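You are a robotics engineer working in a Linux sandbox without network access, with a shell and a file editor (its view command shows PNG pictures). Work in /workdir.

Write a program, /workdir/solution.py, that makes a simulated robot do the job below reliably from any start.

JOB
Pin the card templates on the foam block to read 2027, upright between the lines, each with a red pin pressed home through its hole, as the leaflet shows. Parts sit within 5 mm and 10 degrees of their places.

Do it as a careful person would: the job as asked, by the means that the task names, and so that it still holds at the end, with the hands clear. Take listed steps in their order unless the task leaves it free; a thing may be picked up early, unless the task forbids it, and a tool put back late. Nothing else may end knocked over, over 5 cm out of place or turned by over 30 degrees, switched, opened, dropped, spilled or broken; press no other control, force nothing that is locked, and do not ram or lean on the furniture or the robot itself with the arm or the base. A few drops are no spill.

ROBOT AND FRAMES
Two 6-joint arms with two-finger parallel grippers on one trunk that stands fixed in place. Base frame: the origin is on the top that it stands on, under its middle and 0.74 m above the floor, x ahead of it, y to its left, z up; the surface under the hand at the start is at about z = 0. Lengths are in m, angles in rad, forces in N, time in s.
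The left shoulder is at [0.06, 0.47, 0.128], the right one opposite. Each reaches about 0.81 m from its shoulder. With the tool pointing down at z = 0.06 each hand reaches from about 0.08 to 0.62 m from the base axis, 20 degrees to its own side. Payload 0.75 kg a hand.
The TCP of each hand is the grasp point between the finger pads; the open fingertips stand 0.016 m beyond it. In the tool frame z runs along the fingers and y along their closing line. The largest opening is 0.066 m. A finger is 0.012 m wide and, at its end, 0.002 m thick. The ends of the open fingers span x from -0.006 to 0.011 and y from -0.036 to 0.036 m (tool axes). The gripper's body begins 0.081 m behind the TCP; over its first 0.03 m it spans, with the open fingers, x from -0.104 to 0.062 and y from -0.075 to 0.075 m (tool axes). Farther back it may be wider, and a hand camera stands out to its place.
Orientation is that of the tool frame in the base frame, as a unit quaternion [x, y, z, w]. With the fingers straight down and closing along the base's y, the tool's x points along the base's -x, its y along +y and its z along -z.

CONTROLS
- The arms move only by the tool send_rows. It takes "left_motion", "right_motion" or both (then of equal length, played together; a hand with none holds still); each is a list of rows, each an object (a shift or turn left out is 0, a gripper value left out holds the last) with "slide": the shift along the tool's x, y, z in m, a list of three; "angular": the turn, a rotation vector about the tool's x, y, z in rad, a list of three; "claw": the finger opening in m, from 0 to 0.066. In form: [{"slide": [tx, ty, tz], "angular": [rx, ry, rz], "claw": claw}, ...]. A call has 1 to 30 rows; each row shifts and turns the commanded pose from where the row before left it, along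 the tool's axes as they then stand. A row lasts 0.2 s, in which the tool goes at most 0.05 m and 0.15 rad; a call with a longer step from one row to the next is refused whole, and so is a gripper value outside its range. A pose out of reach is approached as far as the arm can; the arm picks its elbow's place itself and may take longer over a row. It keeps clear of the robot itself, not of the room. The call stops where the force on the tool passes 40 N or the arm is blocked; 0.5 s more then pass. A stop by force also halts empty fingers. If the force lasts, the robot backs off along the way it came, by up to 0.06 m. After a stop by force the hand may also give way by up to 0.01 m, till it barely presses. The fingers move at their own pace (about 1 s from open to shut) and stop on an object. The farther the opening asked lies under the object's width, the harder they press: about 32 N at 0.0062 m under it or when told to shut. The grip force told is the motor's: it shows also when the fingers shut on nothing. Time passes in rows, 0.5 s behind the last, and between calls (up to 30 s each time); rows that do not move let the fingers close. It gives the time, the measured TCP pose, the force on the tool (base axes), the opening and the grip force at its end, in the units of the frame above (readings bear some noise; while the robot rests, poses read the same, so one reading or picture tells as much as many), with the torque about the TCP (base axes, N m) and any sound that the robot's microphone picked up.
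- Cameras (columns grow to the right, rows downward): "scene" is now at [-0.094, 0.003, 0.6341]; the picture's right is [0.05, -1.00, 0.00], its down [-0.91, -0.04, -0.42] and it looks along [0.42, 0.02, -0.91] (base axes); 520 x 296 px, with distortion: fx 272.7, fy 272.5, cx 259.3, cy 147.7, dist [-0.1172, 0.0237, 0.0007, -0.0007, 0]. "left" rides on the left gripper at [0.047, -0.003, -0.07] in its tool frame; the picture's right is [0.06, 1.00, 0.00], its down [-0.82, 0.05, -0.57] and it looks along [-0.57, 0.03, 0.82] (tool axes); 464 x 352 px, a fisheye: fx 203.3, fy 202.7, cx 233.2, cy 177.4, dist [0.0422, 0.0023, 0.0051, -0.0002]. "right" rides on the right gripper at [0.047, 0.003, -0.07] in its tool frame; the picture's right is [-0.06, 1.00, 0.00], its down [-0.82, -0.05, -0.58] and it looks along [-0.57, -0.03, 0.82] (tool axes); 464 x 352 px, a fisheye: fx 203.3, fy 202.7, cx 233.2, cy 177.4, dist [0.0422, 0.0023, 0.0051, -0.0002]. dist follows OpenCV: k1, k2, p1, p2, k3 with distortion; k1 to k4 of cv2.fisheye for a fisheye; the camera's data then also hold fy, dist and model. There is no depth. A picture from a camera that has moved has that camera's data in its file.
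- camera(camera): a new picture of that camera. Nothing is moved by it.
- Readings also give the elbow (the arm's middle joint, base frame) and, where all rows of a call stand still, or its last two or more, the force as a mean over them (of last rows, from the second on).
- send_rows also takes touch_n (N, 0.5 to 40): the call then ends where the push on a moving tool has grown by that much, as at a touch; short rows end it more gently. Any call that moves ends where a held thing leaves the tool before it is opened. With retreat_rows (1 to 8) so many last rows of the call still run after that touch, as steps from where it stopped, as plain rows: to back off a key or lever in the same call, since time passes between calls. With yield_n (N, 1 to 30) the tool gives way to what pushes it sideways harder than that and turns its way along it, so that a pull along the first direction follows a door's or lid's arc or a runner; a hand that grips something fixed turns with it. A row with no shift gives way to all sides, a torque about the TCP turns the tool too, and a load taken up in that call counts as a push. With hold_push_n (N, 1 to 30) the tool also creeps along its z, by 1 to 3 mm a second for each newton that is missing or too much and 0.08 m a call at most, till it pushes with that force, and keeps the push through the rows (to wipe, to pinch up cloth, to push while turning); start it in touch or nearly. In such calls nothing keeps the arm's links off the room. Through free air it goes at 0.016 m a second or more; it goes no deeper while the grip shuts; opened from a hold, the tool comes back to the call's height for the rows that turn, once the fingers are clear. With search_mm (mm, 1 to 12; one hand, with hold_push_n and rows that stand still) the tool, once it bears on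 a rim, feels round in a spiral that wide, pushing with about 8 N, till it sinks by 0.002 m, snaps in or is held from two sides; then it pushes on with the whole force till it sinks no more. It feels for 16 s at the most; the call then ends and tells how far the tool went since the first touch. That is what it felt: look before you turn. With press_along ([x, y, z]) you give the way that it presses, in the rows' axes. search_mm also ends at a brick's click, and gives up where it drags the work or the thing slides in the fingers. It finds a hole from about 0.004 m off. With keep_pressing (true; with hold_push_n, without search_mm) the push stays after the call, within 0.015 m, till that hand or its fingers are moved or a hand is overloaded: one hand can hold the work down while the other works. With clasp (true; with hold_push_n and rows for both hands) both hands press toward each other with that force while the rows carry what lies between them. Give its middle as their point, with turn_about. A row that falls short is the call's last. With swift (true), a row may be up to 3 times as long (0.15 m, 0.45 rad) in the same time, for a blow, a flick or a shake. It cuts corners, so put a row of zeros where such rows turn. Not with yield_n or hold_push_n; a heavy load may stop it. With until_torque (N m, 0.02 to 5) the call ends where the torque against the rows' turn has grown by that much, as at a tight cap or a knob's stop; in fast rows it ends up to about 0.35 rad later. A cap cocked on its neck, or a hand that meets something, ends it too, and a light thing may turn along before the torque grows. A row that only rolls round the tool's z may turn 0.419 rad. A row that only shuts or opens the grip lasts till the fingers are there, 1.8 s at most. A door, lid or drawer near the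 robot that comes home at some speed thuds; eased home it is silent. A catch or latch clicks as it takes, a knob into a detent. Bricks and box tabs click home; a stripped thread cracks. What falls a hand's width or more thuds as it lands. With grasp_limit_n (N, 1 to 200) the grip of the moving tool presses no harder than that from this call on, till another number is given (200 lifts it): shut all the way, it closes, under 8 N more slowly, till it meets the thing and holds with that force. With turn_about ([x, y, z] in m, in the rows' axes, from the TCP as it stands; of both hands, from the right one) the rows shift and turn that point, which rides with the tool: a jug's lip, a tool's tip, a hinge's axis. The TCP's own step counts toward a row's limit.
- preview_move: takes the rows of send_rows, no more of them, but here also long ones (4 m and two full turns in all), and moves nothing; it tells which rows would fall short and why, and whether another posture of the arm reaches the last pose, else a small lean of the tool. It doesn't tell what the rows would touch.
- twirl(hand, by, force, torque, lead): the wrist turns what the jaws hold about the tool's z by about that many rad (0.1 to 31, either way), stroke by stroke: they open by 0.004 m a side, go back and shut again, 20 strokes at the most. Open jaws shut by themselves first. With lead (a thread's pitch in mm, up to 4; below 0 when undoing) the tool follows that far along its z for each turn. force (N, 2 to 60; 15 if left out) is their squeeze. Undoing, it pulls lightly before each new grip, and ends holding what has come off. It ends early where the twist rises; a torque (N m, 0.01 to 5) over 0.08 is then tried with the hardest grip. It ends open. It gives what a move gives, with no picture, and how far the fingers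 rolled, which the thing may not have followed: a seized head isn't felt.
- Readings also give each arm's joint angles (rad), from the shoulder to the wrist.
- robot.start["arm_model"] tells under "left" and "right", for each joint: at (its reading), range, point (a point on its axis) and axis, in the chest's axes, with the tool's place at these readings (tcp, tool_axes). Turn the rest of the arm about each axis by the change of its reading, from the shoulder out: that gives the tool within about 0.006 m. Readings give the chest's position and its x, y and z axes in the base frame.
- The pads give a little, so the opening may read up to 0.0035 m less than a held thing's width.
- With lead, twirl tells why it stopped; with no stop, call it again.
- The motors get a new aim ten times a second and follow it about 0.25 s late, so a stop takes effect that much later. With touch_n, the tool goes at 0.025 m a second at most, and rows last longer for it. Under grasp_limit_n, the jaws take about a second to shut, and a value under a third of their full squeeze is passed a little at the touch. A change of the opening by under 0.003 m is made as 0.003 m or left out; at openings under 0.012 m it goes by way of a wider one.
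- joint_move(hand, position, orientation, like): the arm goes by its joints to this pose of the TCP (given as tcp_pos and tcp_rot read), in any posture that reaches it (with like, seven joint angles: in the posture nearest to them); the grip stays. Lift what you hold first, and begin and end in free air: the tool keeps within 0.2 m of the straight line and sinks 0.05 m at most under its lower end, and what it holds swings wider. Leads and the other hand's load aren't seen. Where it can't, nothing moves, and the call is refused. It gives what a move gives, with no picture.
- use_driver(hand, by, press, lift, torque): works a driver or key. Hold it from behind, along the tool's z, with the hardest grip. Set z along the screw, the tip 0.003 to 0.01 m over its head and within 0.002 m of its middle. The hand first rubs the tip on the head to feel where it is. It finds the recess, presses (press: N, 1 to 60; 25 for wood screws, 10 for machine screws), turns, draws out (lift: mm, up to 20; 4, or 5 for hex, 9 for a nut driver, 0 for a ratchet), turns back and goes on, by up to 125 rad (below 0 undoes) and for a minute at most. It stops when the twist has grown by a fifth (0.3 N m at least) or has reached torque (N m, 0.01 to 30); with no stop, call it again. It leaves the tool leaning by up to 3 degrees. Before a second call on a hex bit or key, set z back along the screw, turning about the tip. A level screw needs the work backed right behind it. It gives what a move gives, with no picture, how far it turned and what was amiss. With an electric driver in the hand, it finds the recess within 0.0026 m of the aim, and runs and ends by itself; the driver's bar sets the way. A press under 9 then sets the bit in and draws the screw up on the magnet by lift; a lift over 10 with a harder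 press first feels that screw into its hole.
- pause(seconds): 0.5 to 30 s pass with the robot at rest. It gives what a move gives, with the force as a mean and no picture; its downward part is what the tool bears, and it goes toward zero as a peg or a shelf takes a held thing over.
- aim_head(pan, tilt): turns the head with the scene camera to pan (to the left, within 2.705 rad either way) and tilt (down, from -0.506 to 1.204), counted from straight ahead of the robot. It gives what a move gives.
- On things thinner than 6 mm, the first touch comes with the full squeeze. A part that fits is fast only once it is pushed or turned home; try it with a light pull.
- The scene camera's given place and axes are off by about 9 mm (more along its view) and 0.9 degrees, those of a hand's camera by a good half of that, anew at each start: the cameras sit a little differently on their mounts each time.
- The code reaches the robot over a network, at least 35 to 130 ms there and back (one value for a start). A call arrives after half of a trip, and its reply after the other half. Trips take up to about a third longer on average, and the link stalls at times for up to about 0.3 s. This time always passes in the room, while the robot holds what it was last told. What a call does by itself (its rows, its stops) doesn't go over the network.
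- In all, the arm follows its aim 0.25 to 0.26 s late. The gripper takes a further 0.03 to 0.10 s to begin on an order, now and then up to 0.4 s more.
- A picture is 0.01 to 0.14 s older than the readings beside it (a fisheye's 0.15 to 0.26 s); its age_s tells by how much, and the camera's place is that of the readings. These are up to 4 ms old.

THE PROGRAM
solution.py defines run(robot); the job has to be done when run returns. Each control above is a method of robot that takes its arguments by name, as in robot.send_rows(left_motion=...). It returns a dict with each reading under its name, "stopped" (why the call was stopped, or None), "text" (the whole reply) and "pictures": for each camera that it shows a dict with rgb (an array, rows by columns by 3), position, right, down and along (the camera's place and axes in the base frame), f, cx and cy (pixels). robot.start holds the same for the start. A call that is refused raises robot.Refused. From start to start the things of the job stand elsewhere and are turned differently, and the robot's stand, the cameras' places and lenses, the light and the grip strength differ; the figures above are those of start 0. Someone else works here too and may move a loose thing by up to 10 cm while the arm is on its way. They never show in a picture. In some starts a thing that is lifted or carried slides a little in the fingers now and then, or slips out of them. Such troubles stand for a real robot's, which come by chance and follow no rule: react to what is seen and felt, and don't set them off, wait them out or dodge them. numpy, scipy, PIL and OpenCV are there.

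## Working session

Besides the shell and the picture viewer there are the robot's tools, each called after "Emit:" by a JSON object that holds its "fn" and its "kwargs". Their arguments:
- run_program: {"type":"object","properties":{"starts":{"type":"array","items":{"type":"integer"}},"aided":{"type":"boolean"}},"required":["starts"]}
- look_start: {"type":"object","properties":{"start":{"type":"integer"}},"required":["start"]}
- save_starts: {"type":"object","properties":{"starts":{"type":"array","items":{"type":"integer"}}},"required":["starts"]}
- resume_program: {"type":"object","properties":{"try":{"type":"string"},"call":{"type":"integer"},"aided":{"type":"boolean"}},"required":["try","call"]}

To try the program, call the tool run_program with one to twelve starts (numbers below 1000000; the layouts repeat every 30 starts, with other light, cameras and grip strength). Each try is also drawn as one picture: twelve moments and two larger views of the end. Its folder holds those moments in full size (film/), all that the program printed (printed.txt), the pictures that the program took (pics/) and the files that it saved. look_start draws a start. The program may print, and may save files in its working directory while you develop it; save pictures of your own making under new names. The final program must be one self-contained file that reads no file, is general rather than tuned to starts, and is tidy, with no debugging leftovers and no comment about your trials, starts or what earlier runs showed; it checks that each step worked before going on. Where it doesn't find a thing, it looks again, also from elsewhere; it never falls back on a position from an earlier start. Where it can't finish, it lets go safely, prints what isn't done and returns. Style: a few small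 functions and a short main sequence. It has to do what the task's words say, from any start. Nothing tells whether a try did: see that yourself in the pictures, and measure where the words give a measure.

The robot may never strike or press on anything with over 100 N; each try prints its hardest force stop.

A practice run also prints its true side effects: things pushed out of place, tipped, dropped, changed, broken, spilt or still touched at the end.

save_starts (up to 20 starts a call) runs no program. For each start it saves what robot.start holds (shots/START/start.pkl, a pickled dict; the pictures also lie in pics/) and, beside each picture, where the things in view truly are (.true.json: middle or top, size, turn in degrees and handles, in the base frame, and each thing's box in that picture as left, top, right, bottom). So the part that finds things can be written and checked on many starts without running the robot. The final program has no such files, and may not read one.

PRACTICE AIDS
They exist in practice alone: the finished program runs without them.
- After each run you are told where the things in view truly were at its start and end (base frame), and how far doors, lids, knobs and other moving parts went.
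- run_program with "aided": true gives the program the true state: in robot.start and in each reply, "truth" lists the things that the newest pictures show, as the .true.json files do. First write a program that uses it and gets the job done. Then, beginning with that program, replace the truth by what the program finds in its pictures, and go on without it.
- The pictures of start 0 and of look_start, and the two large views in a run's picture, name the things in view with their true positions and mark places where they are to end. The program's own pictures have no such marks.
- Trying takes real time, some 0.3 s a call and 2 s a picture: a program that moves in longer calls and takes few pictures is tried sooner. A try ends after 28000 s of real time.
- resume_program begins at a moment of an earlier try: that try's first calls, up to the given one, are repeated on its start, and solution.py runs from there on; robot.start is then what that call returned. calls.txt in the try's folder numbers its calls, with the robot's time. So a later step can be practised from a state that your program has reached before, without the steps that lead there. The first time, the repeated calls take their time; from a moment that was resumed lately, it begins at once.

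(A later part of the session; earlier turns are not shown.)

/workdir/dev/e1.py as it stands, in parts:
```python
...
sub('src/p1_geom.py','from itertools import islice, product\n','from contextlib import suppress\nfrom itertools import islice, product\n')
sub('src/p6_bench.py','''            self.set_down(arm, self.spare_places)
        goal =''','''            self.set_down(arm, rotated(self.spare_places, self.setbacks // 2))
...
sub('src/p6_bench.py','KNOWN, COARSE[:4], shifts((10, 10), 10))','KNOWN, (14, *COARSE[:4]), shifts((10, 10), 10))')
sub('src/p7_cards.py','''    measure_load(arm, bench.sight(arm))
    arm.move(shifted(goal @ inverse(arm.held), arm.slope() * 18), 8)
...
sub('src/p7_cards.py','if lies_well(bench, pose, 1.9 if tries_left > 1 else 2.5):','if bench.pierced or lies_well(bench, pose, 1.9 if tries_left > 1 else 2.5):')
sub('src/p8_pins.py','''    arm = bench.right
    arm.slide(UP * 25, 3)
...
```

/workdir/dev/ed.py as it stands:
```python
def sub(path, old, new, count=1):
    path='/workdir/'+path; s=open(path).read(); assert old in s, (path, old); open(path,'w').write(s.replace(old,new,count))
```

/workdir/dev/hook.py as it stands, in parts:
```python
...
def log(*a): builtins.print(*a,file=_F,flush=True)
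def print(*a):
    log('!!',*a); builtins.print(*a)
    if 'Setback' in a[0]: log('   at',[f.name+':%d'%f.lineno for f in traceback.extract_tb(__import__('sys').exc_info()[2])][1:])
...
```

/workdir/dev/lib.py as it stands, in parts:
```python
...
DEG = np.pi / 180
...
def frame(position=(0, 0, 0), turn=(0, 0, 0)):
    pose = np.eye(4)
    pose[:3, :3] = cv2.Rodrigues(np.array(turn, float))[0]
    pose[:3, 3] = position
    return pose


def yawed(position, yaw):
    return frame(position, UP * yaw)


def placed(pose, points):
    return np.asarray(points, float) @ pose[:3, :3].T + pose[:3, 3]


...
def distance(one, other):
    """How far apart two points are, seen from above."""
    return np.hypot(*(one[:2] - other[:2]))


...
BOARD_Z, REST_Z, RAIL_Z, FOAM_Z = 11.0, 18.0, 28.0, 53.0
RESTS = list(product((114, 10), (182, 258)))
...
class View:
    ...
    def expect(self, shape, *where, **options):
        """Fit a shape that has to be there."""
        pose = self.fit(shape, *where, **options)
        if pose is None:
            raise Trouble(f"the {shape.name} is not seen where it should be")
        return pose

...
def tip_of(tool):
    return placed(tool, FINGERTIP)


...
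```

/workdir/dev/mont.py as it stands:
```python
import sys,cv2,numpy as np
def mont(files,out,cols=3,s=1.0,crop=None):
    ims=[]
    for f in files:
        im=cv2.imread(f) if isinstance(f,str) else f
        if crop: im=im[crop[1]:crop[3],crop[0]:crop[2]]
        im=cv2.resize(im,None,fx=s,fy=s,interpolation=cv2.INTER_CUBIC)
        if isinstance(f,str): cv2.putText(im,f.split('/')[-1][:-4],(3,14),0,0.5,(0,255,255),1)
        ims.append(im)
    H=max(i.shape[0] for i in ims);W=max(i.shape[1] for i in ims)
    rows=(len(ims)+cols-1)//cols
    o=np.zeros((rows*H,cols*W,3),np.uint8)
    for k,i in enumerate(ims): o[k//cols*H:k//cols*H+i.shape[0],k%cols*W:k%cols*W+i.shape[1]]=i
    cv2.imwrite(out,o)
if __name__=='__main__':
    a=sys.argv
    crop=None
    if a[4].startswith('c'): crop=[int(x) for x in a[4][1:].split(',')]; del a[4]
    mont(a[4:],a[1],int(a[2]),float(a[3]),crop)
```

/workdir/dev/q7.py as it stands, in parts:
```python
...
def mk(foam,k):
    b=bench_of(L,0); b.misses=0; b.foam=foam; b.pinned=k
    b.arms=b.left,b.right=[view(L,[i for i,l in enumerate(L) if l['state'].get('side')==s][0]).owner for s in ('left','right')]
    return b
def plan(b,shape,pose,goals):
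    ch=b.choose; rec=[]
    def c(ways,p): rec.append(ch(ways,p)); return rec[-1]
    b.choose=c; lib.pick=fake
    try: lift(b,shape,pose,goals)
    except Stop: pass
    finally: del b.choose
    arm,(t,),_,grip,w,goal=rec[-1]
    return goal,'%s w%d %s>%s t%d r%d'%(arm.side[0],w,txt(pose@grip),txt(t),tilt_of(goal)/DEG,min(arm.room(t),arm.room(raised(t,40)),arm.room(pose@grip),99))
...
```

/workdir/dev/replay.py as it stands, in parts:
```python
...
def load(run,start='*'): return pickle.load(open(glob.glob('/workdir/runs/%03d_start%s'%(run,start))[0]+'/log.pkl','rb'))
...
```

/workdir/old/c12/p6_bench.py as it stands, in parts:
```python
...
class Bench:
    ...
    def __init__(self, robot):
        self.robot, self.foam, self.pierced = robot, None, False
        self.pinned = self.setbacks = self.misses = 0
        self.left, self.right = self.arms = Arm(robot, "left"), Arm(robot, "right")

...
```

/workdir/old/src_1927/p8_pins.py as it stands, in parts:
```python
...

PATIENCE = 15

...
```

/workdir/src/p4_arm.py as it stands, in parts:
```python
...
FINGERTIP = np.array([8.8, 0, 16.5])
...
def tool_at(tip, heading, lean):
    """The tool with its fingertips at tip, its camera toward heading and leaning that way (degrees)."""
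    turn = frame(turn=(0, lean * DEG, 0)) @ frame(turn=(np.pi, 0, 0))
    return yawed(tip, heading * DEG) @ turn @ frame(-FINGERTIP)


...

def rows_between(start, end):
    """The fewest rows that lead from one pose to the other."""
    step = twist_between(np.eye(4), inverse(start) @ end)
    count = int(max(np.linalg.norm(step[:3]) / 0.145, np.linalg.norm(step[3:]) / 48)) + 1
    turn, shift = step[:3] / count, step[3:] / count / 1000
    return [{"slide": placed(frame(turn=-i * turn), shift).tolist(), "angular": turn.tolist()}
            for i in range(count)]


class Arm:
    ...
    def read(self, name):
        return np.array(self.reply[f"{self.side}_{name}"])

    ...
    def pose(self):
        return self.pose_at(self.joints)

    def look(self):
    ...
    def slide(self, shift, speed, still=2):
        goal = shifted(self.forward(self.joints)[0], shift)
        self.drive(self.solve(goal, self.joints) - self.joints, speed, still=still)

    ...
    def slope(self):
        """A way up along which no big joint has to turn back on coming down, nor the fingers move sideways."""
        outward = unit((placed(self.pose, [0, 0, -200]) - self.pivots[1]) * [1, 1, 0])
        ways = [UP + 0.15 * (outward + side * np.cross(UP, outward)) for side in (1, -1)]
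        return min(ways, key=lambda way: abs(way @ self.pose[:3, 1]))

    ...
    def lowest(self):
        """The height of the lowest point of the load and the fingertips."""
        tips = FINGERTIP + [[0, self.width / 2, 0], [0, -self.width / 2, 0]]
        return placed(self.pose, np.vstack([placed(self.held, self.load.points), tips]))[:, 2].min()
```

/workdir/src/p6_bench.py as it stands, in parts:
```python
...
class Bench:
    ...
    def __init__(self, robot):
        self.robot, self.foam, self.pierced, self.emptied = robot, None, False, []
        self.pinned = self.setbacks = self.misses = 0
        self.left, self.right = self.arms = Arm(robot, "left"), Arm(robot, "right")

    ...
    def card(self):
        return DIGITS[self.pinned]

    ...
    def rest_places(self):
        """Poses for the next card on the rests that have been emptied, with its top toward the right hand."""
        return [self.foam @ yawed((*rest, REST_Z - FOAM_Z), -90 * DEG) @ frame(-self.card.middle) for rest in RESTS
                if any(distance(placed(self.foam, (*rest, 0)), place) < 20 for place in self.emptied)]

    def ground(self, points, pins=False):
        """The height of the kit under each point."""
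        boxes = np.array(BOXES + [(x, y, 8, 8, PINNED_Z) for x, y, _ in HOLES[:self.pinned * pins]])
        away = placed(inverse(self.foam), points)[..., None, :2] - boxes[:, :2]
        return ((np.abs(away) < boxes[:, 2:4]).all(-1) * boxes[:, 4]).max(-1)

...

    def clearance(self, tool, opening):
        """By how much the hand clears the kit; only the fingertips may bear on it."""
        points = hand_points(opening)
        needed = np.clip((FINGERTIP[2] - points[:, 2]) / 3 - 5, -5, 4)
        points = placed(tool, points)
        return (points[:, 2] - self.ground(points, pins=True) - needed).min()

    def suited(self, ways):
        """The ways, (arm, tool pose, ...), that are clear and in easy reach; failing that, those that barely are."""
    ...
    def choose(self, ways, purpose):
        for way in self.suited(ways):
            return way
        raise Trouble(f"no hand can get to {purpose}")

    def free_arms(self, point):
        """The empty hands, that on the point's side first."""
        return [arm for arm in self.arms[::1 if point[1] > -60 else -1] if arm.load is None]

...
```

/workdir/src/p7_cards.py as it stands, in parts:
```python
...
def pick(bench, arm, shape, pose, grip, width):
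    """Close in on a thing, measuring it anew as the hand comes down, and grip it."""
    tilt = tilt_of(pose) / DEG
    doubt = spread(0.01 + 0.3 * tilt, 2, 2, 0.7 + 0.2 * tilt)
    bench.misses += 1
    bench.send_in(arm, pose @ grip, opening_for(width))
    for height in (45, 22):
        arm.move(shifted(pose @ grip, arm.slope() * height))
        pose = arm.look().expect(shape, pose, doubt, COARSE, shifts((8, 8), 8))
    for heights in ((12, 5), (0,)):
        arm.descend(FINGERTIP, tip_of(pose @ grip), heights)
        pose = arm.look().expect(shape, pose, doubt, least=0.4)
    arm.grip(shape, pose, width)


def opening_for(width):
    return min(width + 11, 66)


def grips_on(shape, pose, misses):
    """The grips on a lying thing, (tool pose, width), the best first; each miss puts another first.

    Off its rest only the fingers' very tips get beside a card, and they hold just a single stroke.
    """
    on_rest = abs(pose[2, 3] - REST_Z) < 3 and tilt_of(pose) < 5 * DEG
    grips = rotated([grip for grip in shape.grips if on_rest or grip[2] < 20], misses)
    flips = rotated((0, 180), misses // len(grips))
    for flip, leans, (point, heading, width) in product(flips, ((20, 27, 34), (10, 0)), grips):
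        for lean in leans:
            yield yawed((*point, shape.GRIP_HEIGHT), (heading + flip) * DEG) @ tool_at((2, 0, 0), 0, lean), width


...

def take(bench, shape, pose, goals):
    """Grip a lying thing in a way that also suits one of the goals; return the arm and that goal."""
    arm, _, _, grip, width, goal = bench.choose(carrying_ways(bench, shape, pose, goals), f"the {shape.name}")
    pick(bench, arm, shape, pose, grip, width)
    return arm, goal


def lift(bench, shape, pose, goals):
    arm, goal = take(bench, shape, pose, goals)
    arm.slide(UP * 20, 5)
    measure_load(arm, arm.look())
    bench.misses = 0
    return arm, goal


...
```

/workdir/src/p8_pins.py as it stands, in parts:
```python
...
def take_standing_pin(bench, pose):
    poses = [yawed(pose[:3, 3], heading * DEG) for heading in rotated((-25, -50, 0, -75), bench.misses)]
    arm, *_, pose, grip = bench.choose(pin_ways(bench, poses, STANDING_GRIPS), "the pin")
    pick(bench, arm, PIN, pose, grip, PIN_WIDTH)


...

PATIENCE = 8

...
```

```bash
cd /workdir && sed -n '/call 393/,$p' runs/038_start128/log.txt | cut -c1-170 | head -60; sed -n 220,232p runs/038_start128/calls.txt | cut -c1-200
```

```text
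  pick right 2 w 44 h-89 l19 call 393
    v127 r 2 m=0.98 (246.4 137.6 18.0 | -0.0 -0.0 -89.5) cam [-0.2 -1.3  0.5] [ 2.9 -0.9  1.1]
    v128 r 2 m=0.93 (246.4 137.5 18.0 | -0.0 0.0 -89.4) cam [-0.1  0.  -0. ] [-0.1  0.  -0. ]
    v129 r 2 m=0.89 (246.5 137.6 18.1 | -0.0 -0.0 -89.5) cam [ 0.1 -0.   0. ] [ 0.1  0.2 -0.2]
    v130 r 2 m=0.90 (246.4 137.9 18.2 | -0.0 -0.0 -89.5) cam [ 0. -0.  0.] [ 0.2 -0.1 -0.1]
  miss [0.8 0.3 2.3] F [1.2 2.3 1.7]
  grip 41.4 7.9
  #407 stopped in row 4 (right hand): the held thing left the tool; the commanded pose is now the measured one
!! Setback with 2 digits pinned: stopped in row 4 (right hand): the held thing left the tool; the commanded pose is now the measured one.
   at ['work:1311', 'g:1392', 'lay_card:1068', 'lift:968', 'slide:639', 'drive:632', 'send:1382', 'send:623']
    v131 h Foam m=0.98 (129.4 -44.0 53.0 | 0.0 0.0 -0.4) cam [-0.3  0.   0.1] [  1.3   0.8 -10.9]
    v132 r Foam m=0.99 (129.4 -44.0 53.0 | 0.0 0.0 -0.4) cam [ 2.2 -1.5  0.8] [-7.8 13.4 -0.4]
    v133 l Foam m=0.98 (129.4 -44.0 53.0 | 0.0 0.0 -0.4) cam [0.3 2.5 2.6] [-0.6  6.2 -6.4]
SLOT 2 call 419 t 651
    v134 h Foam m=0.98 (129.4 -44.0 53.0 | 0.0 0.0 -0.4) cam [-0.3  0.   0.1] [  1.4   0.7 -10.8]
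    v135 l 2 m=1.00 (244.0 137.7 14.9 | -0.4 -0.4 -91.6) cam [0. 0. 0.] [0. 0. 0.]
    v135 l 2 m=1.00 (246.1 138.7 17.9 | 0.0 -0.0 -91.4) cam [ 0.2 -0.5  0.2] [0.8 0.6 3.5]
  found card (115.4 183.4 -35.1 | 0.0 -0.0 -91.0)
  pick right 2 w 44 h-91 l19 call 425
    v136 r 2 m=1.00 (246.2 138.9 17.9 | -0.0 -0.0 -91.2) cam [ 0.1 -0.9  0.3] [ 2.8 -0.9 -0.1]
    v137 r 2 m=0.92 (246.1 138.9 17.9 | -0.0 -0.0 -91.2) cam [-0.   0.1 -0. ] [ 0.1 -0.1 -0.1]
    v138 r 2 m=0.90 (246.2 138.9 17.9 | -0.0 -0.0 -91.2) cam [ 0.1 -0.   0. ] [-0.1  0.1  0. ]
    v139 r 2 m=0.90 (246.2 138.9 18.1 | -0.0 -0.0 -91.2) cam [ 0.1 -0.   0. ] [-0.   0.1 -0.2]
  miss [-0.5  1.2  2.4] F [0.4 2.9 1.3]
!! Setback with 2 digits pinned: the right hand has no proper hold.
   at ['work:1311', 'g:1392', 'lay_card:1068', 'lift:967', 'take:962', 'g:1392', 'pick:931', 'g:1392', 'grip:679', 'check_grip:684']
    v140 h Foam m=0.98 (129.4 -44.0 53.0 | 0.0 0.0 -0.4) cam [-0.3  0.   0.1] [  1.3   0.8 -10.8]
    v141 r Foam m=1.00 (129.4 -44.0 53.0 | 0.0 0.0 -0.4) cam [ 2.3 -1.1  0.7] [-8.3 14.1 -0.8]
    v142 l Foam m=0.99 (129.4 -44.0 53.0 | 0.0 0.0 -0.4) cam [0.3 2.2 2.7] [-0.7  6.2 -5. ]
SLOT 2 call 450 t 714
    v143 h Foam m=0.98 (129.4 -44.0 53.0 | 0.0 0.0 -0.4) cam [-0.3  0.   0.1] [  1.3   0.7 -10.9]
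    v144 l 2 m=1.00 (246.4 137.7 16.0 | 0.1 -0.5 -95.1) cam [0. 0. 0.] [0. 0. 0.]
    v144 l 2 m=1.00 (247.8 138.4 17.9 | 0.0 -0.0 -94.9) cam [ 0.3 -0.1  0.3] [1.  0.3 2.1]
  found card (117.2 183.1 -35.1 | 0.0 -0.0 -94.5)
  pick right 2 w 44 h-94 l19 call 456
    v145 r 2 m=1.00 (247.9 138.7 17.9 | -0.0 -0.0 -94.9) cam [-0.2 -1.   0.3] [ 3.4 -1.7  0.6]
    v146 r 2 m=0.96 (247.9 138.7 18.0 | -0.0 -0.0 -94.9) cam [ 0.1 -0.1  0. ] [-0.   0.  -0.3]
    v147 r 2 m=0.90 (248.2 138.9 18.0 | -0.0 -0.0 -94.9) cam [ 0.1 -0.1  0.1] [-0.1  0.1 -0.1]
    v148 r 2 m=0.89 (248.1 138.8 18.1 | -0.0 -0.0 -94.9) cam [ 0.1 -0.  -0. ] [ 0.1  0.1 -0.1]
  miss [-0.4  0.7  0.8] F [-0.7 -1.4  1.7]
!! Setback with 2 digits pinned: the right hand has no proper hold.
   at ['work:1311', 'g:1392', 'lay_card:1068', 'lift:967', 'take:962', 'g:1392', 'pick:931', 'g:1392', 'grip:679', 'check_grip:684']
!! Not done: the digits 2, 7 are not pinned.
END cpu 78 views 149 t 761
220 309.7 s send_rows
221 309.8 s camera
222 311.1 s send_rows
223 311.2 s camera
224 312.9 s send_rows
225 315.6 s send_rows
226 315.6 s camera
227 317.7 s send_rows
228 318.9 s send_rows
229 321.3 s send_rows
230 323.6 s send_rows
231 324.6 s aim_head
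232 324.7 s camera
```

```bash
cd /workdir/runs/038_start128 && grep -n "v0[6-9][0-9]\|pick\|#2" log.txt | sed -n '/pick left 2 w 44/,/pick left 2 w 14 h-45/p' | tail -32 | cut -c1-130; python3 ../../dev/mont.py /workdir/v/a.png 2 0.8 v130.jpg v139.jpg v148.jpg v149.jpg 2>/dev/null || python3 ../../dev/mont.py /workdir/v/a.png 2 0.8 v130.jpg v139.jpg v148.jpg v144.jpg
```

```text
11:  pick left 2 w 44 h0 l20 call 23
36:  pick right Pin w 11.5 h-25 l29 call 58
93:  pick left 0 w 44.8 h0 l19 call 105
116:  pick left 0 w 14 h-17 l19 call 133
141:  pick right Pin w 11.5 h-25 l29 call 165
198:  pick left 2 w 44 h0 l19 call 212
207:  #227 stopped in row 3 (left hand): the held thing left the tool; the commanded pose is now the measured one
217:  pick left 2 w 14 h-42 l15 call 243
223:  #255 stopped in row 2 (left hand): the held thing left the tool; the commanded pose is now the measured one
225:   at ['work:1311', 'g:1392', 'lay_card:1068', 'lift:967', 'take:962', 'g:1392', 'pick:931', 'g:1392', 'grip:678', 'send:1382'
233:  pick left 2 w 14 h-45 l15 call 273
```

View /workdir/v/a.png

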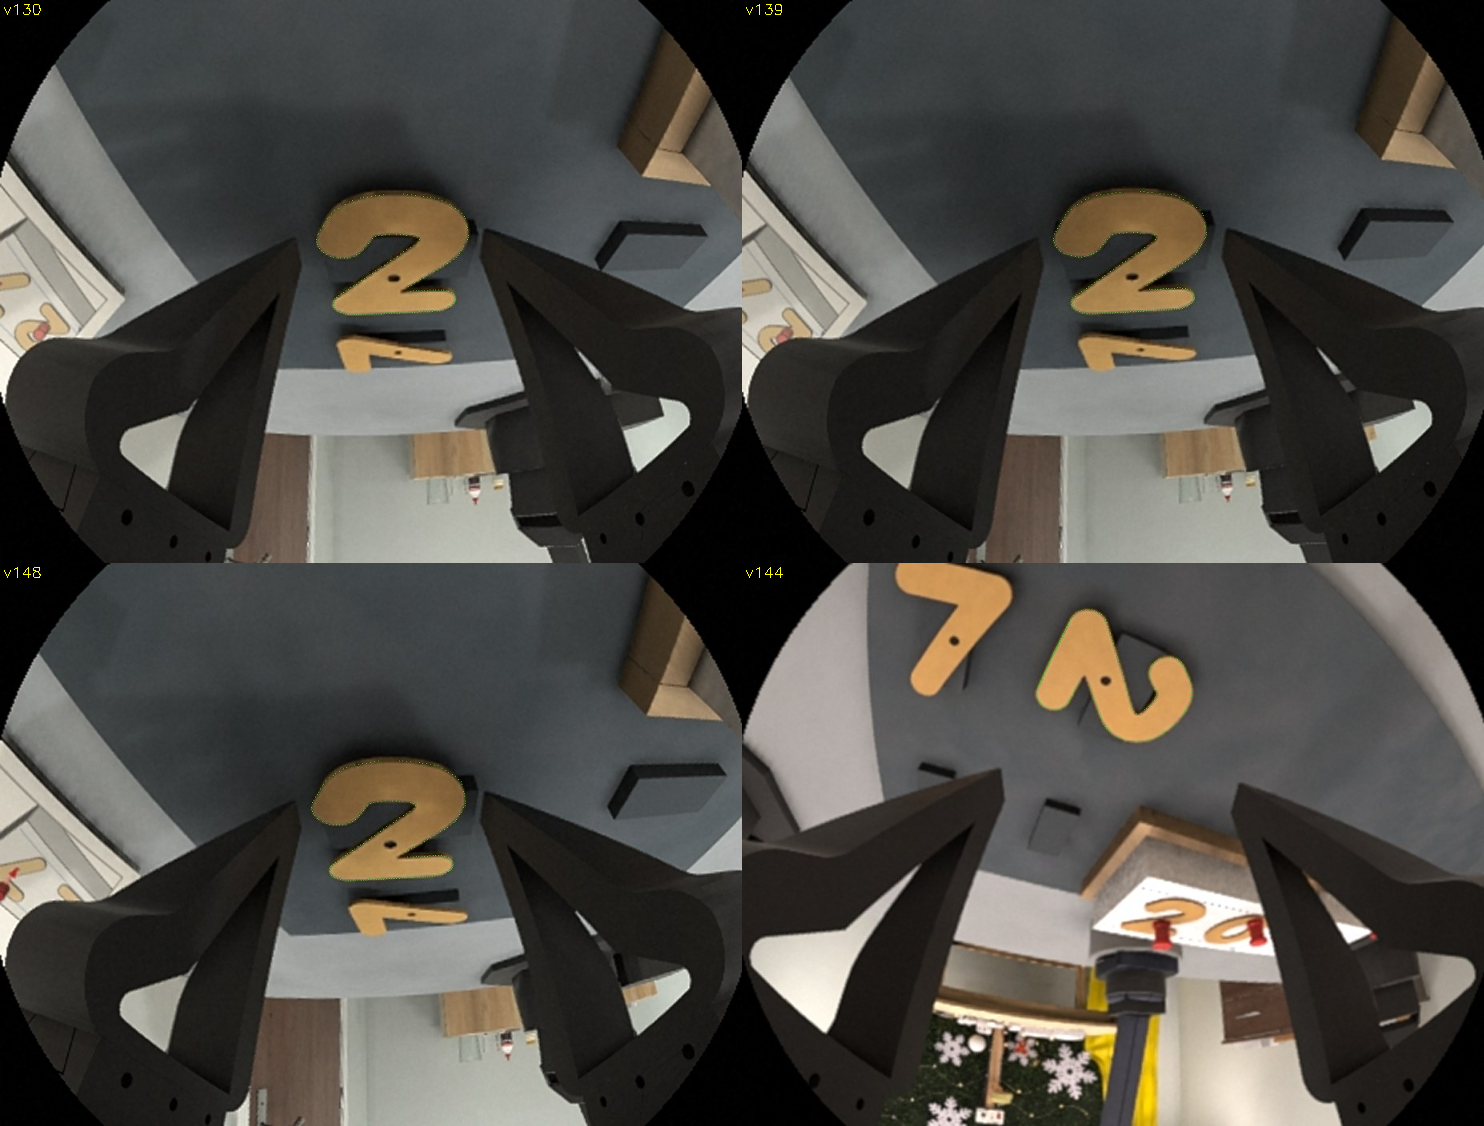

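```bash
cd /workdir/dev && python3 - <<'E'
from replay import *
for s,rs in ((128,[(218,229),(250,256),(280,286),(310,316),(340,346),(398,408),(432,438),(462,468)]),(127,[(306,314),(338,346)]),(124,[(306,315)])):
  S=pickle.load(open('/workdir/runs/038_start%d/sends.pkl'%s,'rb'))
  for a,b in rs:
    for x in S:
        if a<=x['n']<=b: print(s,x['n'],x['side'],tip_of(x['pose']),'op %.1f'%x['opening'],'F',x['F'],x['load'],(x['text'] or '')[:30])
    print()
E
```

```text
128 219 left [157.19 211.93  27.69] op 54.6 F [ 1.1 -1.   2.2] None 
128 220 left [156.65 212.63  20.11] op 54.6 F [ 0.8 -0.9  2. ] None 
128 222 left [154.21 213.82  15.3 ] op 54.6 F [ 0.1 -0.4  1.4] None 
128 224 left [153.07 214.83  14.33] op 43.2 F [0.6 0.1 3. ] 2 
128 225 left [153.45 214.99  35.44] op 43.2 F [ 0.6  0.6 -2.4] 2 
128 228 left [153.5  214.15  74.02] op 49.8 F [ 0.5 -1.2  0.5] None 
128 229 left [152.74 216.54 100.14] op 49.8 F [ 0.2  0.6 -3. ] None 
128 229 left [152.74 216.54 100.14] op 49.8 F [ 0.2  0.6 -3. ] None 

128 250 left [109.06 209.41  27.1 ] op 25.2 F [ 0.6 -0.3  2.1] None 
128 251 left [107.55 210.09  20.7 ] op 25.2 F [0.7 0.1 2.8] None 
128 253 left [107.11 209.72  18.81] op 25.5 F [ 0.6  2.  17. ] None 
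128 256 left [104.3  209.68  16.49] op 21.6 F [-3.1  0.5  1.7] None 

128 280 left [106.77 207.01  26.83] op 25.2 F [ 0.  -0.8  2.5] None 
128 281 left [104.98 207.    20.73] op 25.2 F [ 1.4 -0.2  1.9] None 
128 283 left [104.99 206.32  18.47] op 25.5 F [ 2.   0.1 14. ] None 
128 285 left [104.15 207.95  16.15] op 0.0 F [ 1.1 -0.1  8.4] 2 
128 286 left [100.57 206.15  16.3 ] op 21.6 F [-1.  -1.1  5. ] None 

128 310 left [103.34 203.79  28.74] op 25.5 F [ 0.6 -0.9  1.4] None 
128 311 left [101.45 204.79  22.45] op 25.5 F [ 0.8 -0.4  2.4] None 
128 313 left [101.32 204.26  16.42] op 25.5 F [ 1.2 -0.3  2.6] None 
128 315 left [ 99.99 206.05  14.96] op 0.0 F [ 0.8 -0.1  4.7] 2 
128 316 left [ 97.33 204.64  15.82] op 21.6 F [-0.6 -0.6  4.7] None 

128 340 left [114.29 245.48  22.48] op 25.8 F [ 1.  -0.8  2.2] None 
128 341 left [114.1  246.5   14.81] op 25.8 F [ 0.9 -0.1  2.5] None 
128 343 left [113.65 245.48  13.69] op 24.9 F [ 1.2  2.7 18.7] None 
128 345 left [111.42 242.7   13.62] op 18.9 F [ 0.7  0.5 17.2] 2 
128 346 left [112.12 244.09  13.5 ] op 21.6 F [ 1.2  1.2 18.9] None 

128 399 right [243.72 127.5   36.54] op 54.9 F [1.  3.4 1.7] None 
128 401 right [244.81 125.37  27.91] op 54.9 F [0.7 3.7 1.5] None 
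128 402 right [246.68 122.86  19.69] op 54.9 F [-0.1  1.7  0.8] None 
128 404 right [247.09 123.58  18.27] op 54.9 F [1.2 2.3 1.7] None 
128 406 right [247.5  122.36  17.55] op 41.4 F [-1.2 -0.8  2.2] 2 
128 408 right [247.95 121.61  27.1 ] op 49.8 F [-1.7 -3.4 -1.1] None 

128 433 right [245.18 126.45  27.81] op 54.9 F [2.1 3.8 1.7] None 
128 434 right [245.   125.17  20.3 ] op 54.9 F [1.5 4.8 0.7] None 
128 436 right [245.44 125.24  18.31] op 54.9 F [0.4 2.9 1.3] None 
128 438 right [246.83 123.99  18.83] op 0.0 F [0.3 0.7 5.2] 2 

128 462 right [244.36 129.14  39.02] op 54.9 F [-0.1  2.   2.8] None 
128 464 right [246.32 125.93  26.96] op 54.9 F [ 2.4  8.4 -0.7] None 
128 465 right [246.03 124.21  19.83] op 54.9 F [1.8 8.3 0. ] None 
128 467 right [246.29 124.66  16.62] op 54.9 F [-0.7 -1.4  1.7] None 

127 307 right [265.25 169.35  36.54] op 56.8 F [-1.8 -5.6  0.8] None 
127 309 right [266.72 169.48  29.75] op 56.8 F [ 3.3 10.4  0. ] None 
127 310 right [266.62 165.03  17.66] op 56.8 F [ 3.3  7.7 -2. ] None 
127 312 right [268.71 166.58  19.87] op 56.8 F [-4.4 -9.6 -0.2] None 
127 314 right [271.37 166.93  19.93] op 0.3 F [-1.4 -3.2  0.4] 7 

127 339 right [253.23 192.13  39.64] op 25.8 F [-0.9 -0.3  1.8] None 
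127 341 right [258.22 186.89  21.34] op 25.8 F [ 2.5  9.9 -1.5] None 
127 342 right [254.99 186.57  20.8 ] op 25.8 F [ 1.3  0.7 -2. ] None 
127 344 right [254.51 188.07  19.37] op 25.8 F [1.3 3.8 1.5] None 
127 346 right [254.99 186.52  18.72] op 13.3 F [-0.3 -2.2  1.7] 7 

124 307 right [255.5  168.56  41.51] op 57.0 F [0.8 0.7 1.9] None 
124 309 right [253.96 165.79  24.15] op 57.0 F [ 4.3 11.6 -0.3] None 
124 310 right [257.58 163.24  18.67] op 57.0 F [ 4.2 13.  -0.5] None 
124 312 right [257.1  162.75  11.11] op 57.0 F [-1.1 -2.4 -0.5] None 
124 314 right [256.7  163.12  11.83] op 47.9 F [-2.  -6.1 -0.2] 7 
124 315 right [255.93 165.27  33.97] op 45.2 F [ 2.   5.1 -1.9] 7 
```

```bash
cd /workdir/dev && python3 - <<'E'
from replay import *
S=pickle.load(open('/workdir/runs/038_start128/sends.pkl','rb'))
for x in S:
    if 467<=x['n']<=471: print(x['n'],x['side'],tip_of(x['pose']),'op %.1f'%x['opening'],'F',x['F'],x['load'],(x['text'] or '')[:30])
import re
# flat picks: miss z and force
for d in sorted(glob.glob('/workdir/runs/03[178]_*')+glob.glob('/workdir/runs/028_*')):
    t=[l for l in open(d+'/log.txt') if not l.startswith('    v')]
    for i,l in enumerate(t):
        if l.startswith('  pick') and ' w 14 ' in l and 'found card' not in t[i-1] or (l.startswith('  pick') and '-42.0 |' in t[i-1]):
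            print(d[-12:],l.strip()[5:30],t[i+1].strip(),t[i+2].strip()[:40])
E
cd ../runs/038_start128; sed -n 195,208p log.txt | cut -c1-140
```

```text
467 right [246.29 124.66  16.62] op 54.9 F [-0.7 -1.4  1.7] None 
469 right [244.57 125.47  16.1 ] op 48.3 F [-0.9  2.3  3.7] 2 
470 right [243.27 126.85  17.34] op 50.1 F [ 2.3  3.8 -0.2] None 
471 right [247.01 123.63  37.16] op 50.1 F [-0.6  0.5 -3.1] None 
028_start101 right 7 w 14 h90 l0 call  miss [-0.1  0.4  2.4] F [0.9 2.9 9.9] grip 13.3 10.2
028_start102 right 7 w 14 h-26 l20 cal miss [ 1.1 -0.   2.8] F [-2.1 -5.6  4.3] grip 13.2 9.7
028_start103 right 7 w 14 h-24 l20 cal miss [0.1 1.  2.6] F [2.9 1.9 9.2] grip 13.4 8.9
028_start106 right 7 w 14 h-28 l20 cal miss [-0.4  0.5  2.9] F [0.1 2.1 2.4] grip 13.3 9.2
028_start110 left 0 w 14 h-17 l19 call miss [-0.  -0.2  3.2] F [ 1.9 -0.4  5.7] grip 12.7 11.1
028_start120 right 7 w 14 h-27 l20 cal miss [0.3 0.1 2.6] F [2.6 0.1 9.7] grip 13.3 8.2
031_start111 left 2 w 14 h96 l19 call  miss [ 0.7 -0.3  3.1] F [-0.3 -0.7  2.1] grip 12.8 9.5
031_start114 right 7 w 14 h-25 l19 cal miss [-1.   0.1  2.3] F [-0.6  0.7  3.6] grip 13.5 8.7
031_start114 right 7 w 14 h-27 l20 cal miss [-0.7  0.8  2.4] F [0.1 1.6 2.9] grip 13.5 8.4
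031_start115 left 7 w 14 h91 l19 call  miss [ 0.1 -1.   2.6] F [-0.3 -0.3  3.3] grip 13.3 8.9
031_start116 left 2 w 14 h-45 l10 call miss [-0.2 -0.4  2.5] F [ 0.2 -0.1  3.5] grip 13.4 8.1
031_start116 left 7 w 14 h90 l19 call  miss [ 0.2 -0.9  2.4] F [ 0.5 -0.7  2.6] grip 13.4 8.3
031_start121 right 7 w 14 h-27 l20 cal miss [0.9 0.8 2.9] F [3.8 0.3 8.1] grip 13.4 9.2
031_start122 right 7 w 14 h93 l19 call miss [-0.2  0.2  2.9] F [0.  1.4 2.7] grip 13.4 7.2
37_start1031 right 2 w 14 h-46 l20 cal miss [0.4 0.6 2.4] F [ 0.7 -0.4  8.3] grip 13.4 8.5
37_start1031 right 7 w 14 h89 l0 call  miss [-0.4 -0.1  2.5] F [0.3 0.1 8.9] grip 13.6 8.2
37_start1035 right 7 w 14 h90 l19 call miss [-0.8 -0.3  2.1] F [-0.9  0.1  2.9] grip 13.5 8.4
37_start1038 left 0 w 14 h-32 l19 call miss [ 0.1 -1.1  3. ] F [-0.1 -0.9  2.3] grip 13.4 8.2
37_start1058 right 2 w 14 h-45 l20 cal miss [-0.   0.8  2. ] F [0.6 0.8 4.7] grip 13.2 9.8
37_start1058 right 7 w 14 h90 l9 call  miss [-0.5  0.9  1.9] F [0.  3.4 8.6] grip 13.5 9.0
37_start1063 right 7 w 14 h-26 l20 cal miss [1.2 0.3 2.6] F [2.  0.4 8.5] grip 13.4 10.0
038_start128 left 0 w 14 h-17 l19 call miss [ 0.2 -0.4  2.6] F [-0.4 -0.1  0.9] grip 12.9 8.2
    v73 l 2 m=0.99 (142.4 212.0 18.8 | -0.1 -0.5 -0.7) cam [0. 0. 0.] [0. 0. 0.]
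    v73 l 2 m=0.99 (140.9 212.8 18.0 | 0.0 -0.0 -0.7) cam [0.2 0.4 0.1] [-0.7  0.6 -0.9]
  found card (10.0 256.9 -35.0 | -0.0 -0.0 -0.2)
  pick left 2 w 44 h0 l19 call 212
    v74 l 2 m=1.00 (140.5 213.2 17.9 | -0.0 -0.0 -0.3) cam [0.5 0.2 0.3] [-0.   0.9 -0.6]
    v75 l 2 m=0.99 (140.4 213.4 17.9 | -0.0 -0.0 -0.2) cam [ 0. -0.  0.] [ 0.1 -0.1 -0.2]
    v76 l 2 m=0.94 (140.1 213.6 17.9 | -0.0 -0.0 -0.1) cam [0.1 0.1 0. ] [-0.1  0.2 -0.2]
    v77 l 2 m=0.95 (140.0 213.8 18.0 | -0.0 -0.0 -0.1) cam [0.1 0.  0. ] [-0.   0.2 -0.4]
  miss [-0.6  0.4 -0.8] F [ 0.1 -0.4  1.4]
  grip 43.2 7.8
    v78 l 2 m=0.87 (140.3 215.0 39.3 | -0.0 -0.6 -0.3) cam [0. 0. 0.] [0. 0. 0.]
  set_down left 2 (114.7 180.5 -35.0 | 0.0 0.0 -90.0) call 226
  #227 stopped in row 3 (left hand): the held thing left the tool; the commanded pose is now the measured one
!! Setback with 2 digits pinned: stopped in row 3 (left hand): the held thing left the tool; the commanded pose is now the measured one.
```

```bash
cd /workdir && grep -n "misses" src/* dev/hook.py && python3 - <<'E'
import sys; sys.path.insert(0,'dev')
from ed import sub
sub('src/p4_arm.py','''def rows_between(start, end):''','''def tips_of(tool, opening):
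    return placed(tool, FINGERTIP + [[0, opening / 2, 0], [0, -opening / 2, 0]])


def rows_between(start, end):''')
sub('src/p4_arm.py','''        tips = FINGERTIP + [[0, self.width / 2, 0], [0, -self.width / 2, 0]]
        return placed(self.pose, np.vstack([placed(self.held, self.load.points), tips]))[:, 2].min()
''','''        load = placed(self.pose @ self.held, self.load.points)
        return np.vstack([load, tips_of(self.pose, self.width)])[:, 2].min()
''')
sub('src/p6_bench.py','''        self.robot, self.foam, self.pierced, self.emptied = robot, None, False, []
        self.pinned = self.setbacks = self.misses = 0
''','''        self.robot, self.foam, self.pierced = robot, None, False
        self.pinned, self.setbacks, self.misses, self.emptied = 0, 0, [], []
''')
sub('src/p6_bench.py','''        """Poses for the next card on the rests that have been emptied, with its top toward the right hand."""
        return [self.foam @ yawed((*rest, REST_Z - FOAM_Z), -90 * DEG) @ frame(-self.card.middle) for rest in RESTS
                if any(distance(placed(self.foam, (*rest, 0)), place) < 20 for place in self.emptied)]
''','''        """Poses for the next card on the rests that have been emptied, its top jutting out toward the right hand."""
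        rests = [self.foam @ yawed((*rest, REST_Z - FOAM_Z), -90 * DEG) for rest in RESTS]
        return [rest @ frame((3.5, 0, 0) - self.card.middle) for rest in rests
                if any(distance(rest[:3, 3], place) < 20 for place in self.emptied)]
''')
sub('src/p6_bench.py','''    def clearance(self, tool, opening):''','''    def leeway(self, tool, *openings):
        """How far the fingertips are above the kit."""
        tips = np.vstack([tips_of(tool, opening) for opening in openings])
        return (tips[:, 2] - self.ground(tips)).min()

    def clearance(self, tool, opening):''')
sub('src/p6_bench.py','''    def free_arms(self, point):''','''    def missed(self, tool):
        """How often a grip like this one has just failed."""
        return sum(distance(tip_of(tool), tip_of(other)) < 8 and tool[:3, 1] @ other[:3, 1] > 0.95
                   for other in self.misses)

    def free_arms(self, point):''')
sub('src/p7_cards.py','''    bench.misses += 1
''','''    bench.misses.append(pose @ grip)
''')
sub('src/p7_cards.py','''        pose = arm.look().expect(shape, pose, doubt, least=0.4)
    arm.grip(shape, pose, width)
''','''        pose = arm.look().expect(shape, pose, doubt, least=0.4)
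    for _ in range(3):
        lack = (tip_of(arm.pose) - tip_of(pose @ grip))[2]
        if min(lack, bench.leeway(arm.pose, arm.opening)) > 1 and arm.read("ft_force")[2] < 8:
            arm.slide(-lack * arm.slope(), 3, still=1)
    arm.grip(shape, pose, width)
''')
s=open('src/p7_cards.py').read()
a=s.index('def grips_on'); b=s.index('def take(')
s=s[:a]+'''def grips_on(bench, shape, pose):
    """The grips on a lying thing, (tool pose, width), first those with room for the fingers below its edge.

    Without that room only the fingers' very tips get beside a card, and they hold just a single stroke.
    """
    grips = []
    for flip, leans, (point, heading, width) in product((0, 180), ((20, 27, 34), (10, 0)), shape.grips):
        for lean in leans:
            grip = yawed((*point, shape.GRIP_HEIGHT), (heading + flip) * DEG) @ tool_at((2, 0, 0), 0, lean)
            lack = np.ceil(max(-bench.leeway(pose @ grip, width, opening_for(width)), 0))
            if width < 20 or not lack:
                grips.append((lack, grip, width))
    return [grip[1:] for grip in sorted(grips, key=lambda grip: grip[0])]


def carrying_ways(bench, shape, pose, goals):
    """The ways to bring a lying thing to one of the goals; last come those by a grip that has just failed."""
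    ways = [(arm, [pose @ grip], opening_for(width), grip, width)
            for arm, (grip, width) in product(bench.free_arms(pose[:3, 3]), grips_on(bench, shape, pose))]
    ways = [(arm, [goal @ grip], opening, grip, width, goal, bench.missed(tool))
            for goal, (arm, (tool,), opening, grip, width) in product(goals, bench.suited(ways))]
    return sorted(ways, key=lambda way: way[-1])


'''+s[b:]
open('src/p7_cards.py','w').write(s)
sub('src/p7_cards.py','arm, _, _, grip, width, goal = bench.choose(carrying','arm, _, _, grip, width, goal, _ = bench.choose(carrying')
sub('src/p7_cards.py','bench.misses = 0','bench.misses = []')
sub('src/p8_pins.py','bench.misses = 0','bench.misses = []')
sub('src/p8_pins.py','-75), bench.misses)','-75), len(bench.misses))')
sub('src/p8_pins.py','PATIENCE = 8','PATIENCE = 15')
sub('dev/q7.py','b.misses=0','b.misses=[]')
sub('dev/q7.py','arm,(t,),_,grip,w,goal=rec[-1]','arm,(t,),_,grip,w,goal,_=rec[-1]')
E
./mk.sh dev && cd dev && python3 q7.py | grep -v "l w44 h0 l19>h0"
```

```text
src/p6_bench.py:27:        self.pinned = self.setbacks = self.misses = 0
src/p7_cards.py:9:    bench.misses += 1
src/p7_cards.py:24:def grips_on(shape, pose, misses):
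src/p7_cards.py:30:    grips = rotated([grip for grip in shape.grips if on_rest or grip[2] < 20], misses)
src/p7_cards.py:31:    flips = rotated((0, 180), misses // len(grips))
src/p7_cards.py:40:            for arm, (grip, width) in product(bench.free_arms(pose[:3, 3]), grips_on(shape, pose, bench.misses))]
src/p7_cards.py:56:    bench.misses = 0
src/p8_pins.py:62:    poses = [yawed(pose[:3, 3], heading * DEG) for heading in rotated((-25, -50, 0, -75), bench.misses)]
src/p8_pins.py:72:    axis, direct = LYING_PIN.AXIS, pose[2, 3] < FOAM_Z - 5 and not bench.misses
src/p8_pins.py:91:    bench.misses = 0
(131, 0) 7s
   l w46 h0 l19>h-90 l19 t0 r62 RELAY[115 185] r w46 h-90 l34>h0 l34 t0 r45 nrel 1
(131, 50) 6s
   l w46 h0 l19>h0 l19 t0 r35 nrel 2
(131, -50) 8s
   l w44 h0 l19>h-90 l19 t0 r56 RELAY[114 177] r w44 h-90 l19>h0 l19 t0 r43 nrel 1
   l w46 h0 l19>h-90 l19 t0 r56 RELAY[115 185] r w46 h-90 l19>h0 l19 t0 r43 nrel 1
(181, 0) 7s
   l w14 h90 l19>h90 l19 t0 r25 nrel 2
(181, 50) 6s
   l w46 h0 l19>h0 l19 t0 r18 nrel 3
(231, -100) 7s
   l w58 h90 l19>h90 l19 t0 r56 nrel 1
   l w58 h90 l26>h90 l26 t0 r39 nrel 2
   l w46 h0 l19>h-90 l19 t0 r30 RELAY[115 185] r w46 h-90 l19>h0 l19 t0 r45 nrel 3
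(231, 50) 10s
   l w14 h90 l19>h90 l19 t0 r86 nrel 3
(231, 100) 11s
   l w46 h0 l19>h0 l19 t0 r31 nrel 3
```

Emit:
{"fn": "run_program", "kwargs": {"starts": [128,127,124,132,133,134]}}

```text
start 128: the program ran to its end; ended at 640 s after 427 calls; force stops 0; side effects: none; picture: runs/039_start128/film.png
truly, at the start (base frame, m): punched card two middle [0.245, 0.132, 0.019], turned -90.0 degrees; punched card nought middle [0.141, 0.132, 0.019], turned -90.0 degrees; punched card two middle [0.141, 0.208, 0.019], turned -90.0 degrees; punched card seven middle [0.245, 0.208, 0.019], turned -90.0 degrees; red push pin middle [0.153, -0.236, 0.029], turned -90.0 degrees; red push pin middle [0.153, -0.264, 0.029], turned -90.0 degrees; red push pin middle [0.153, -0.292, 0.029], turned -90.0 degrees; red push pin middle [0.153, -0.32, 0.029], turned -90.0 degrees; template leaflet middle [0.474, -0.048, 0.133], turned -93.0 degrees; template work board middle [0.193, -0.05, 0.014], turned -90.0 degrees; ruled foam block middle [0.131, -0.05, 0.032], turned -90.0 degrees
truly, at the end (base frame, m): punched card two middle [0.132, 0.044, 0.054], turned -89.0 degrees; punched card nought middle [0.132, -0.02, 0.054], turned -89.0 degrees; punched card two middle [0.133, -0.082, 0.054], turned -91.0 degrees; punched card seven middle [0.132, -0.144, 0.054], turned -90.0 degrees; red push pin middle [0.132, -0.15, 0.056], turned -101.0 degrees; red push pin middle [0.126, -0.082, 0.056], turned -101.0 degrees; red push pin middle [0.154, -0.019, 0.056], turned -101.0 degrees; red push pin middle [0.126, 0.044, 0.056], turned -101.0 degrees; template work board middle [0.193, -0.05, 0.014], turned -90.0 degrees; ruled foam block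 middle [0.132, -0.051, 0.032], turned -90.0 degrees; template leaflet middle [0.474, -0.048, 0.133], turned -93.0 degrees
Setback with 2 digits pinned: stopped in row 25 (left hand): the held thing left the tool; the commanded pose is now the measured one.
All four digits are pinned upright.

start 127: the program ran to its end; ended at 571 s after 398 calls; force stops 0; side effects: none; picture: runs/039_start127/film.png
truly, at the start (base frame, m): punched card two middle [0.245, 0.182, 0.019], turned -90.0 degrees; punched card nought middle [0.141, 0.182, 0.019], turned -90.0 degrees; punched card two middle [0.141, 0.258, 0.019], turned -90.0 degrees; punched card seven middle [0.245, 0.258, 0.019], turned -90.0 degrees; red push pin middle [0.153, -0.186, 0.029], turned -90.0 degrees; red push pin middle [0.153, -0.214, 0.029], turned -90.0 degrees; red push pin middle [0.153, -0.242, 0.029], turned -90.0 degrees; red push pin middle [0.153, -0.27, 0.029], turned -90.0 degrees; template leaflet middle [0.455, -0.032, 0.133], turned -87.0 degrees; template work board middle [0.193, 0.0, 0.014], turned -90.0 degrees; ruled foam block middle [0.131, 0.0, 0.032], turned -90.0 degrees
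truly, at the end (base frame, m): punched card two middle [0.131, 0.093, 0.054], turned -92.0 degrees; punched card nought middle [0.131, 0.029, 0.054], turned -89.0 degrees; punched card two middle [0.131, -0.033, 0.054], turned -92.0 degrees; punched card seven middle [0.132, -0.095, 0.054], turned -89.0 degrees; red push pin middle [0.131, -0.1, 0.056], turned -102.0 degrees; red push pin middle [0.125, -0.032, 0.056], turned -103.0 degrees; red push pin middle [0.153, 0.031, 0.056], turned -102.0 degrees; red push pin middle [0.125, 0.094, 0.056], turned -107.0 degrees; ruled foam block middle [0.131, -0.001, 0.032], turned -90.0 degrees; template work board middle [0.193, 0.0, 0.014], turned -90.0 degrees; template leaflet middle [0.455, -0.032, 0.133], turned -87.0 degrees
All four digits are pinned upright.

start 124: the program ran to its end; ended at 588 s after 399 calls; force stops 0; side effects: none; picture: runs/039_start124/film.png
truly, at the start (base frame, m): punched card two middle [0.245, 0.182, 0.019], turned -90.0 degrees; punched card nought middle [0.141, 0.182, 0.019], turned -90.0 degrees; punched card two middle [0.141, 0.258, 0.019], turned -90.0 degrees; punched card seven middle [0.245, 0.258, 0.019], turned -90.0 degrees; red push pin middle [0.153, -0.186, 0.029], turned -90.0 degrees; red push pin middle [0.153, -0.214, 0.029], turned -90.0 degrees; red push pin middle [0.153, -0.242, 0.029], turned -90.0 degrees; red push pin middle [0.153, -0.27, 0.029], turned -90.0 degrees; template leaflet middle [0.445, 0.068, 0.133], turned -91.0 degrees; template work board middle [0.193, 0.0, 0.014], turned -90.0 degrees; ruled foam block middle [0.131, 0.0, 0.032], turned -90.0 degrees
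truly, at the end (base frame, m): punched card two middle [0.131, 0.094, 0.054], turned -90.0 degrees; punched card nought middle [0.131, 0.029, 0.054], turned -87.0 degrees; punched card two middle [0.132, -0.033, 0.054], turned -90.0 degrees; punched card seven middle [0.13, -0.095, 0.054], turned -89.0 degrees; red push pin middle [0.131, -0.1, 0.056], turned -101.0 degrees; red push pin middle [0.125, -0.032, 0.056], turned -102.0 degrees; red push pin middle [0.153, 0.031, 0.056], turned -105.0 degrees; red push pin middle [0.125, 0.094, 0.056], turned -101.0 degrees; template leaflet middle [0.445, 0.068, 0.133], turned -91.0 degrees; template work board middle [0.193, 0.0, 0.014], turned -90.0 degrees; ruled foam block middle [0.131, -0.001, 0.032], turned -90.0 degrees
All four digits are pinned upright.

start 132: the program ran to its end; ended at 609 s after 397 calls; force stops 0; side effects: none; picture: runs/039_start132/film.png
truly, at the start (base frame, m): punched card two middle [0.245, 0.182, 0.019], turned -90.0 degrees; punched card nought middle [0.141, 0.182, 0.019], turned -90.0 degrees; punched card two middle [0.141, 0.258, 0.019], turned -90.0 degrees; punched card seven middle [0.245, 0.258, 0.019], turned -90.0 degrees; red push pin middle [0.153, -0.186, 0.029], turned -90.0 degrees; red push pin middle [0.153, -0.214, 0.029], turned -90.0 degrees; red push pin middle [0.153, -0.242, 0.029], turned -90.0 degrees; red push pin middle [0.153, -0.27, 0.029], turned -90.0 degrees; template leaflet middle [0.471, 0.057, 0.133], turned -89.0 degrees; template work board middle [0.193, 0.0, 0.014], turned -90.0 degrees; ruled foam block middle [0.131, 0.0, 0.032], turned -90.0 degrees
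truly, at the end (base frame, m): punched card two middle [0.131, 0.094, 0.054], turned -88.0 degrees; punched card nought middle [0.13, 0.03, 0.054], turned -89.0 degrees; punched card two middle [0.13, -0.033, 0.054], turned -90.0 degrees; punched card seven middle [0.13, -0.094, 0.054], turned -89.0 degrees; red push pin middle [0.13, -0.1, 0.056], turned -102.0 degrees; red push pin middle [0.124, -0.032, 0.056], turned -101.0 degrees; red push pin middle [0.152, 0.031, 0.056], turned -105.0 degrees; red push pin middle [0.124, 0.094, 0.056], turned -113.0 degrees; template leaflet middle [0.471, 0.057, 0.133], turned -89.0 degrees; template work board middle [0.193, 0.0, 0.014], turned -90.0 degrees; ruled foam block middle [0.13, -0.001, 0.032], turned -90.0 degrees
All four digits are pinned upright.

start 133: the program ran to its end; ended at 661 s after 458 calls; force stops 0; side effects: none; picture: runs/039_start133/film.png
truly, at the start (base frame, m): punched card two middle [0.245, 0.182, 0.019], turned -90.0 degrees; punched card nought middle [0.141, 0.182, 0.019], turned -90.0 degrees; punched card two middle [0.141, 0.258, 0.019], turned -90.0 degrees; punched card seven middle [0.245, 0.258, 0.019], turned -90.0 degrees; red push pin middle [0.153, -0.186, 0.029], turned -90.0 degrees; red push pin middle [0.153, -0.214, 0.029], turned -90.0 degrees; red push pin middle [0.153, -0.242, 0.029], turned -90.0 degrees; red push pin middle [0.153, -0.27, 0.029], turned -90.0 degrees; template leaflet middle [0.45, -0.016, 0.133], turned -88.0 degrees; template work board middle [0.193, 0.0, 0.014], turned -90.0 degrees; ruled foam block middle [0.131, 0.0, 0.032], turned -90.0 degrees
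truly, at the end (base frame, m): punched card two middle [0.131, 0.093, 0.054], turned -89.0 degrees; punched card nought middle [0.131, 0.031, 0.054], turned -88.0 degrees; punched card two middle [0.131, -0.031, 0.054], turned -89.0 degrees; punched card seven middle [0.131, -0.094, 0.054], turned -90.0 degrees; red push pin middle [0.13, -0.1, 0.056], turned -108.0 degrees; red push pin middle [0.124, -0.032, 0.056], turned -101.0 degrees; red push pin middle [0.152, 0.031, 0.056], turned -101.0 degrees; red push pin middle [0.124, 0.094, 0.056], turned -106.0 degrees; template work board middle [0.193, 0.0, 0.014], turned -90.0 degrees; ruled foam block middle [0.13, 0.0, 0.032], turned -90.0 degrees; template leaflet middle [0.45, -0.016, 0.133], turned -88.0 degrees
Setback with 3 digits pinned: the pin is not home yet.
All four digits are pinned upright.

start 134: the program ran to its end; ended at 589 s after 400 calls; force stops 0; side effects: none; picture: runs/039_start134/film.png
truly, at the start (base frame, m): punched card two middle [0.245, 0.182, 0.019], turned -90.0 degrees; punched card nought middle [0.141, 0.182, 0.019], turned -90.0 degrees; punched card two middle [0.141, 0.258, 0.019], turned -90.0 degrees; punched card seven middle [0.245, 0.258, 0.019], turned -90.0 degrees; red push pin middle [0.153, -0.186, 0.029], turned -90.0 degrees; red push pin middle [0.153, -0.214, 0.029], turned -90.0 degrees; red push pin middle [0.153, -0.242, 0.029], turned -90.0 degrees; red push pin middle [0.153, -0.27, 0.029], turned -90.0 degrees; template leaflet middle [0.461, 0.06, 0.133], turned -85.0 degrees; template work board middle [0.193, 0.0, 0.014], turned -90.0 degrees; ruled foam block middle [0.131, 0.0, 0.032], turned -90.0 degrees
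truly, at the end (base frame, m): punched card two middle [0.131, 0.093, 0.054], turned -89.0 degrees; punched card nought middle [0.131, 0.029, 0.054], turned -88.0 degrees; punched card two middle [0.132, -0.032, 0.054], turned -89.0 degrees; punched card seven middle [0.132, -0.094, 0.054], turned -90.0 degrees; red push pin middle [0.132, -0.1, 0.056], turned -103.0 degrees; red push pin middle [0.126, -0.032, 0.056], turned -102.0 degrees; red push pin middle [0.154, 0.031, 0.056], turned -102.0 degrees; red push pin middle [0.125, 0.094, 0.056], turned -87.0 degrees; template leaflet middle [0.461, 0.06, 0.133], turned -85.0 degrees; template work board middle [0.193, 0.0, 0.014], turned -90.0 degrees; ruled foam block middle [0.132, -0.001, 0.032], turned -90.0 degrees
All four digits are pinned upright.
```

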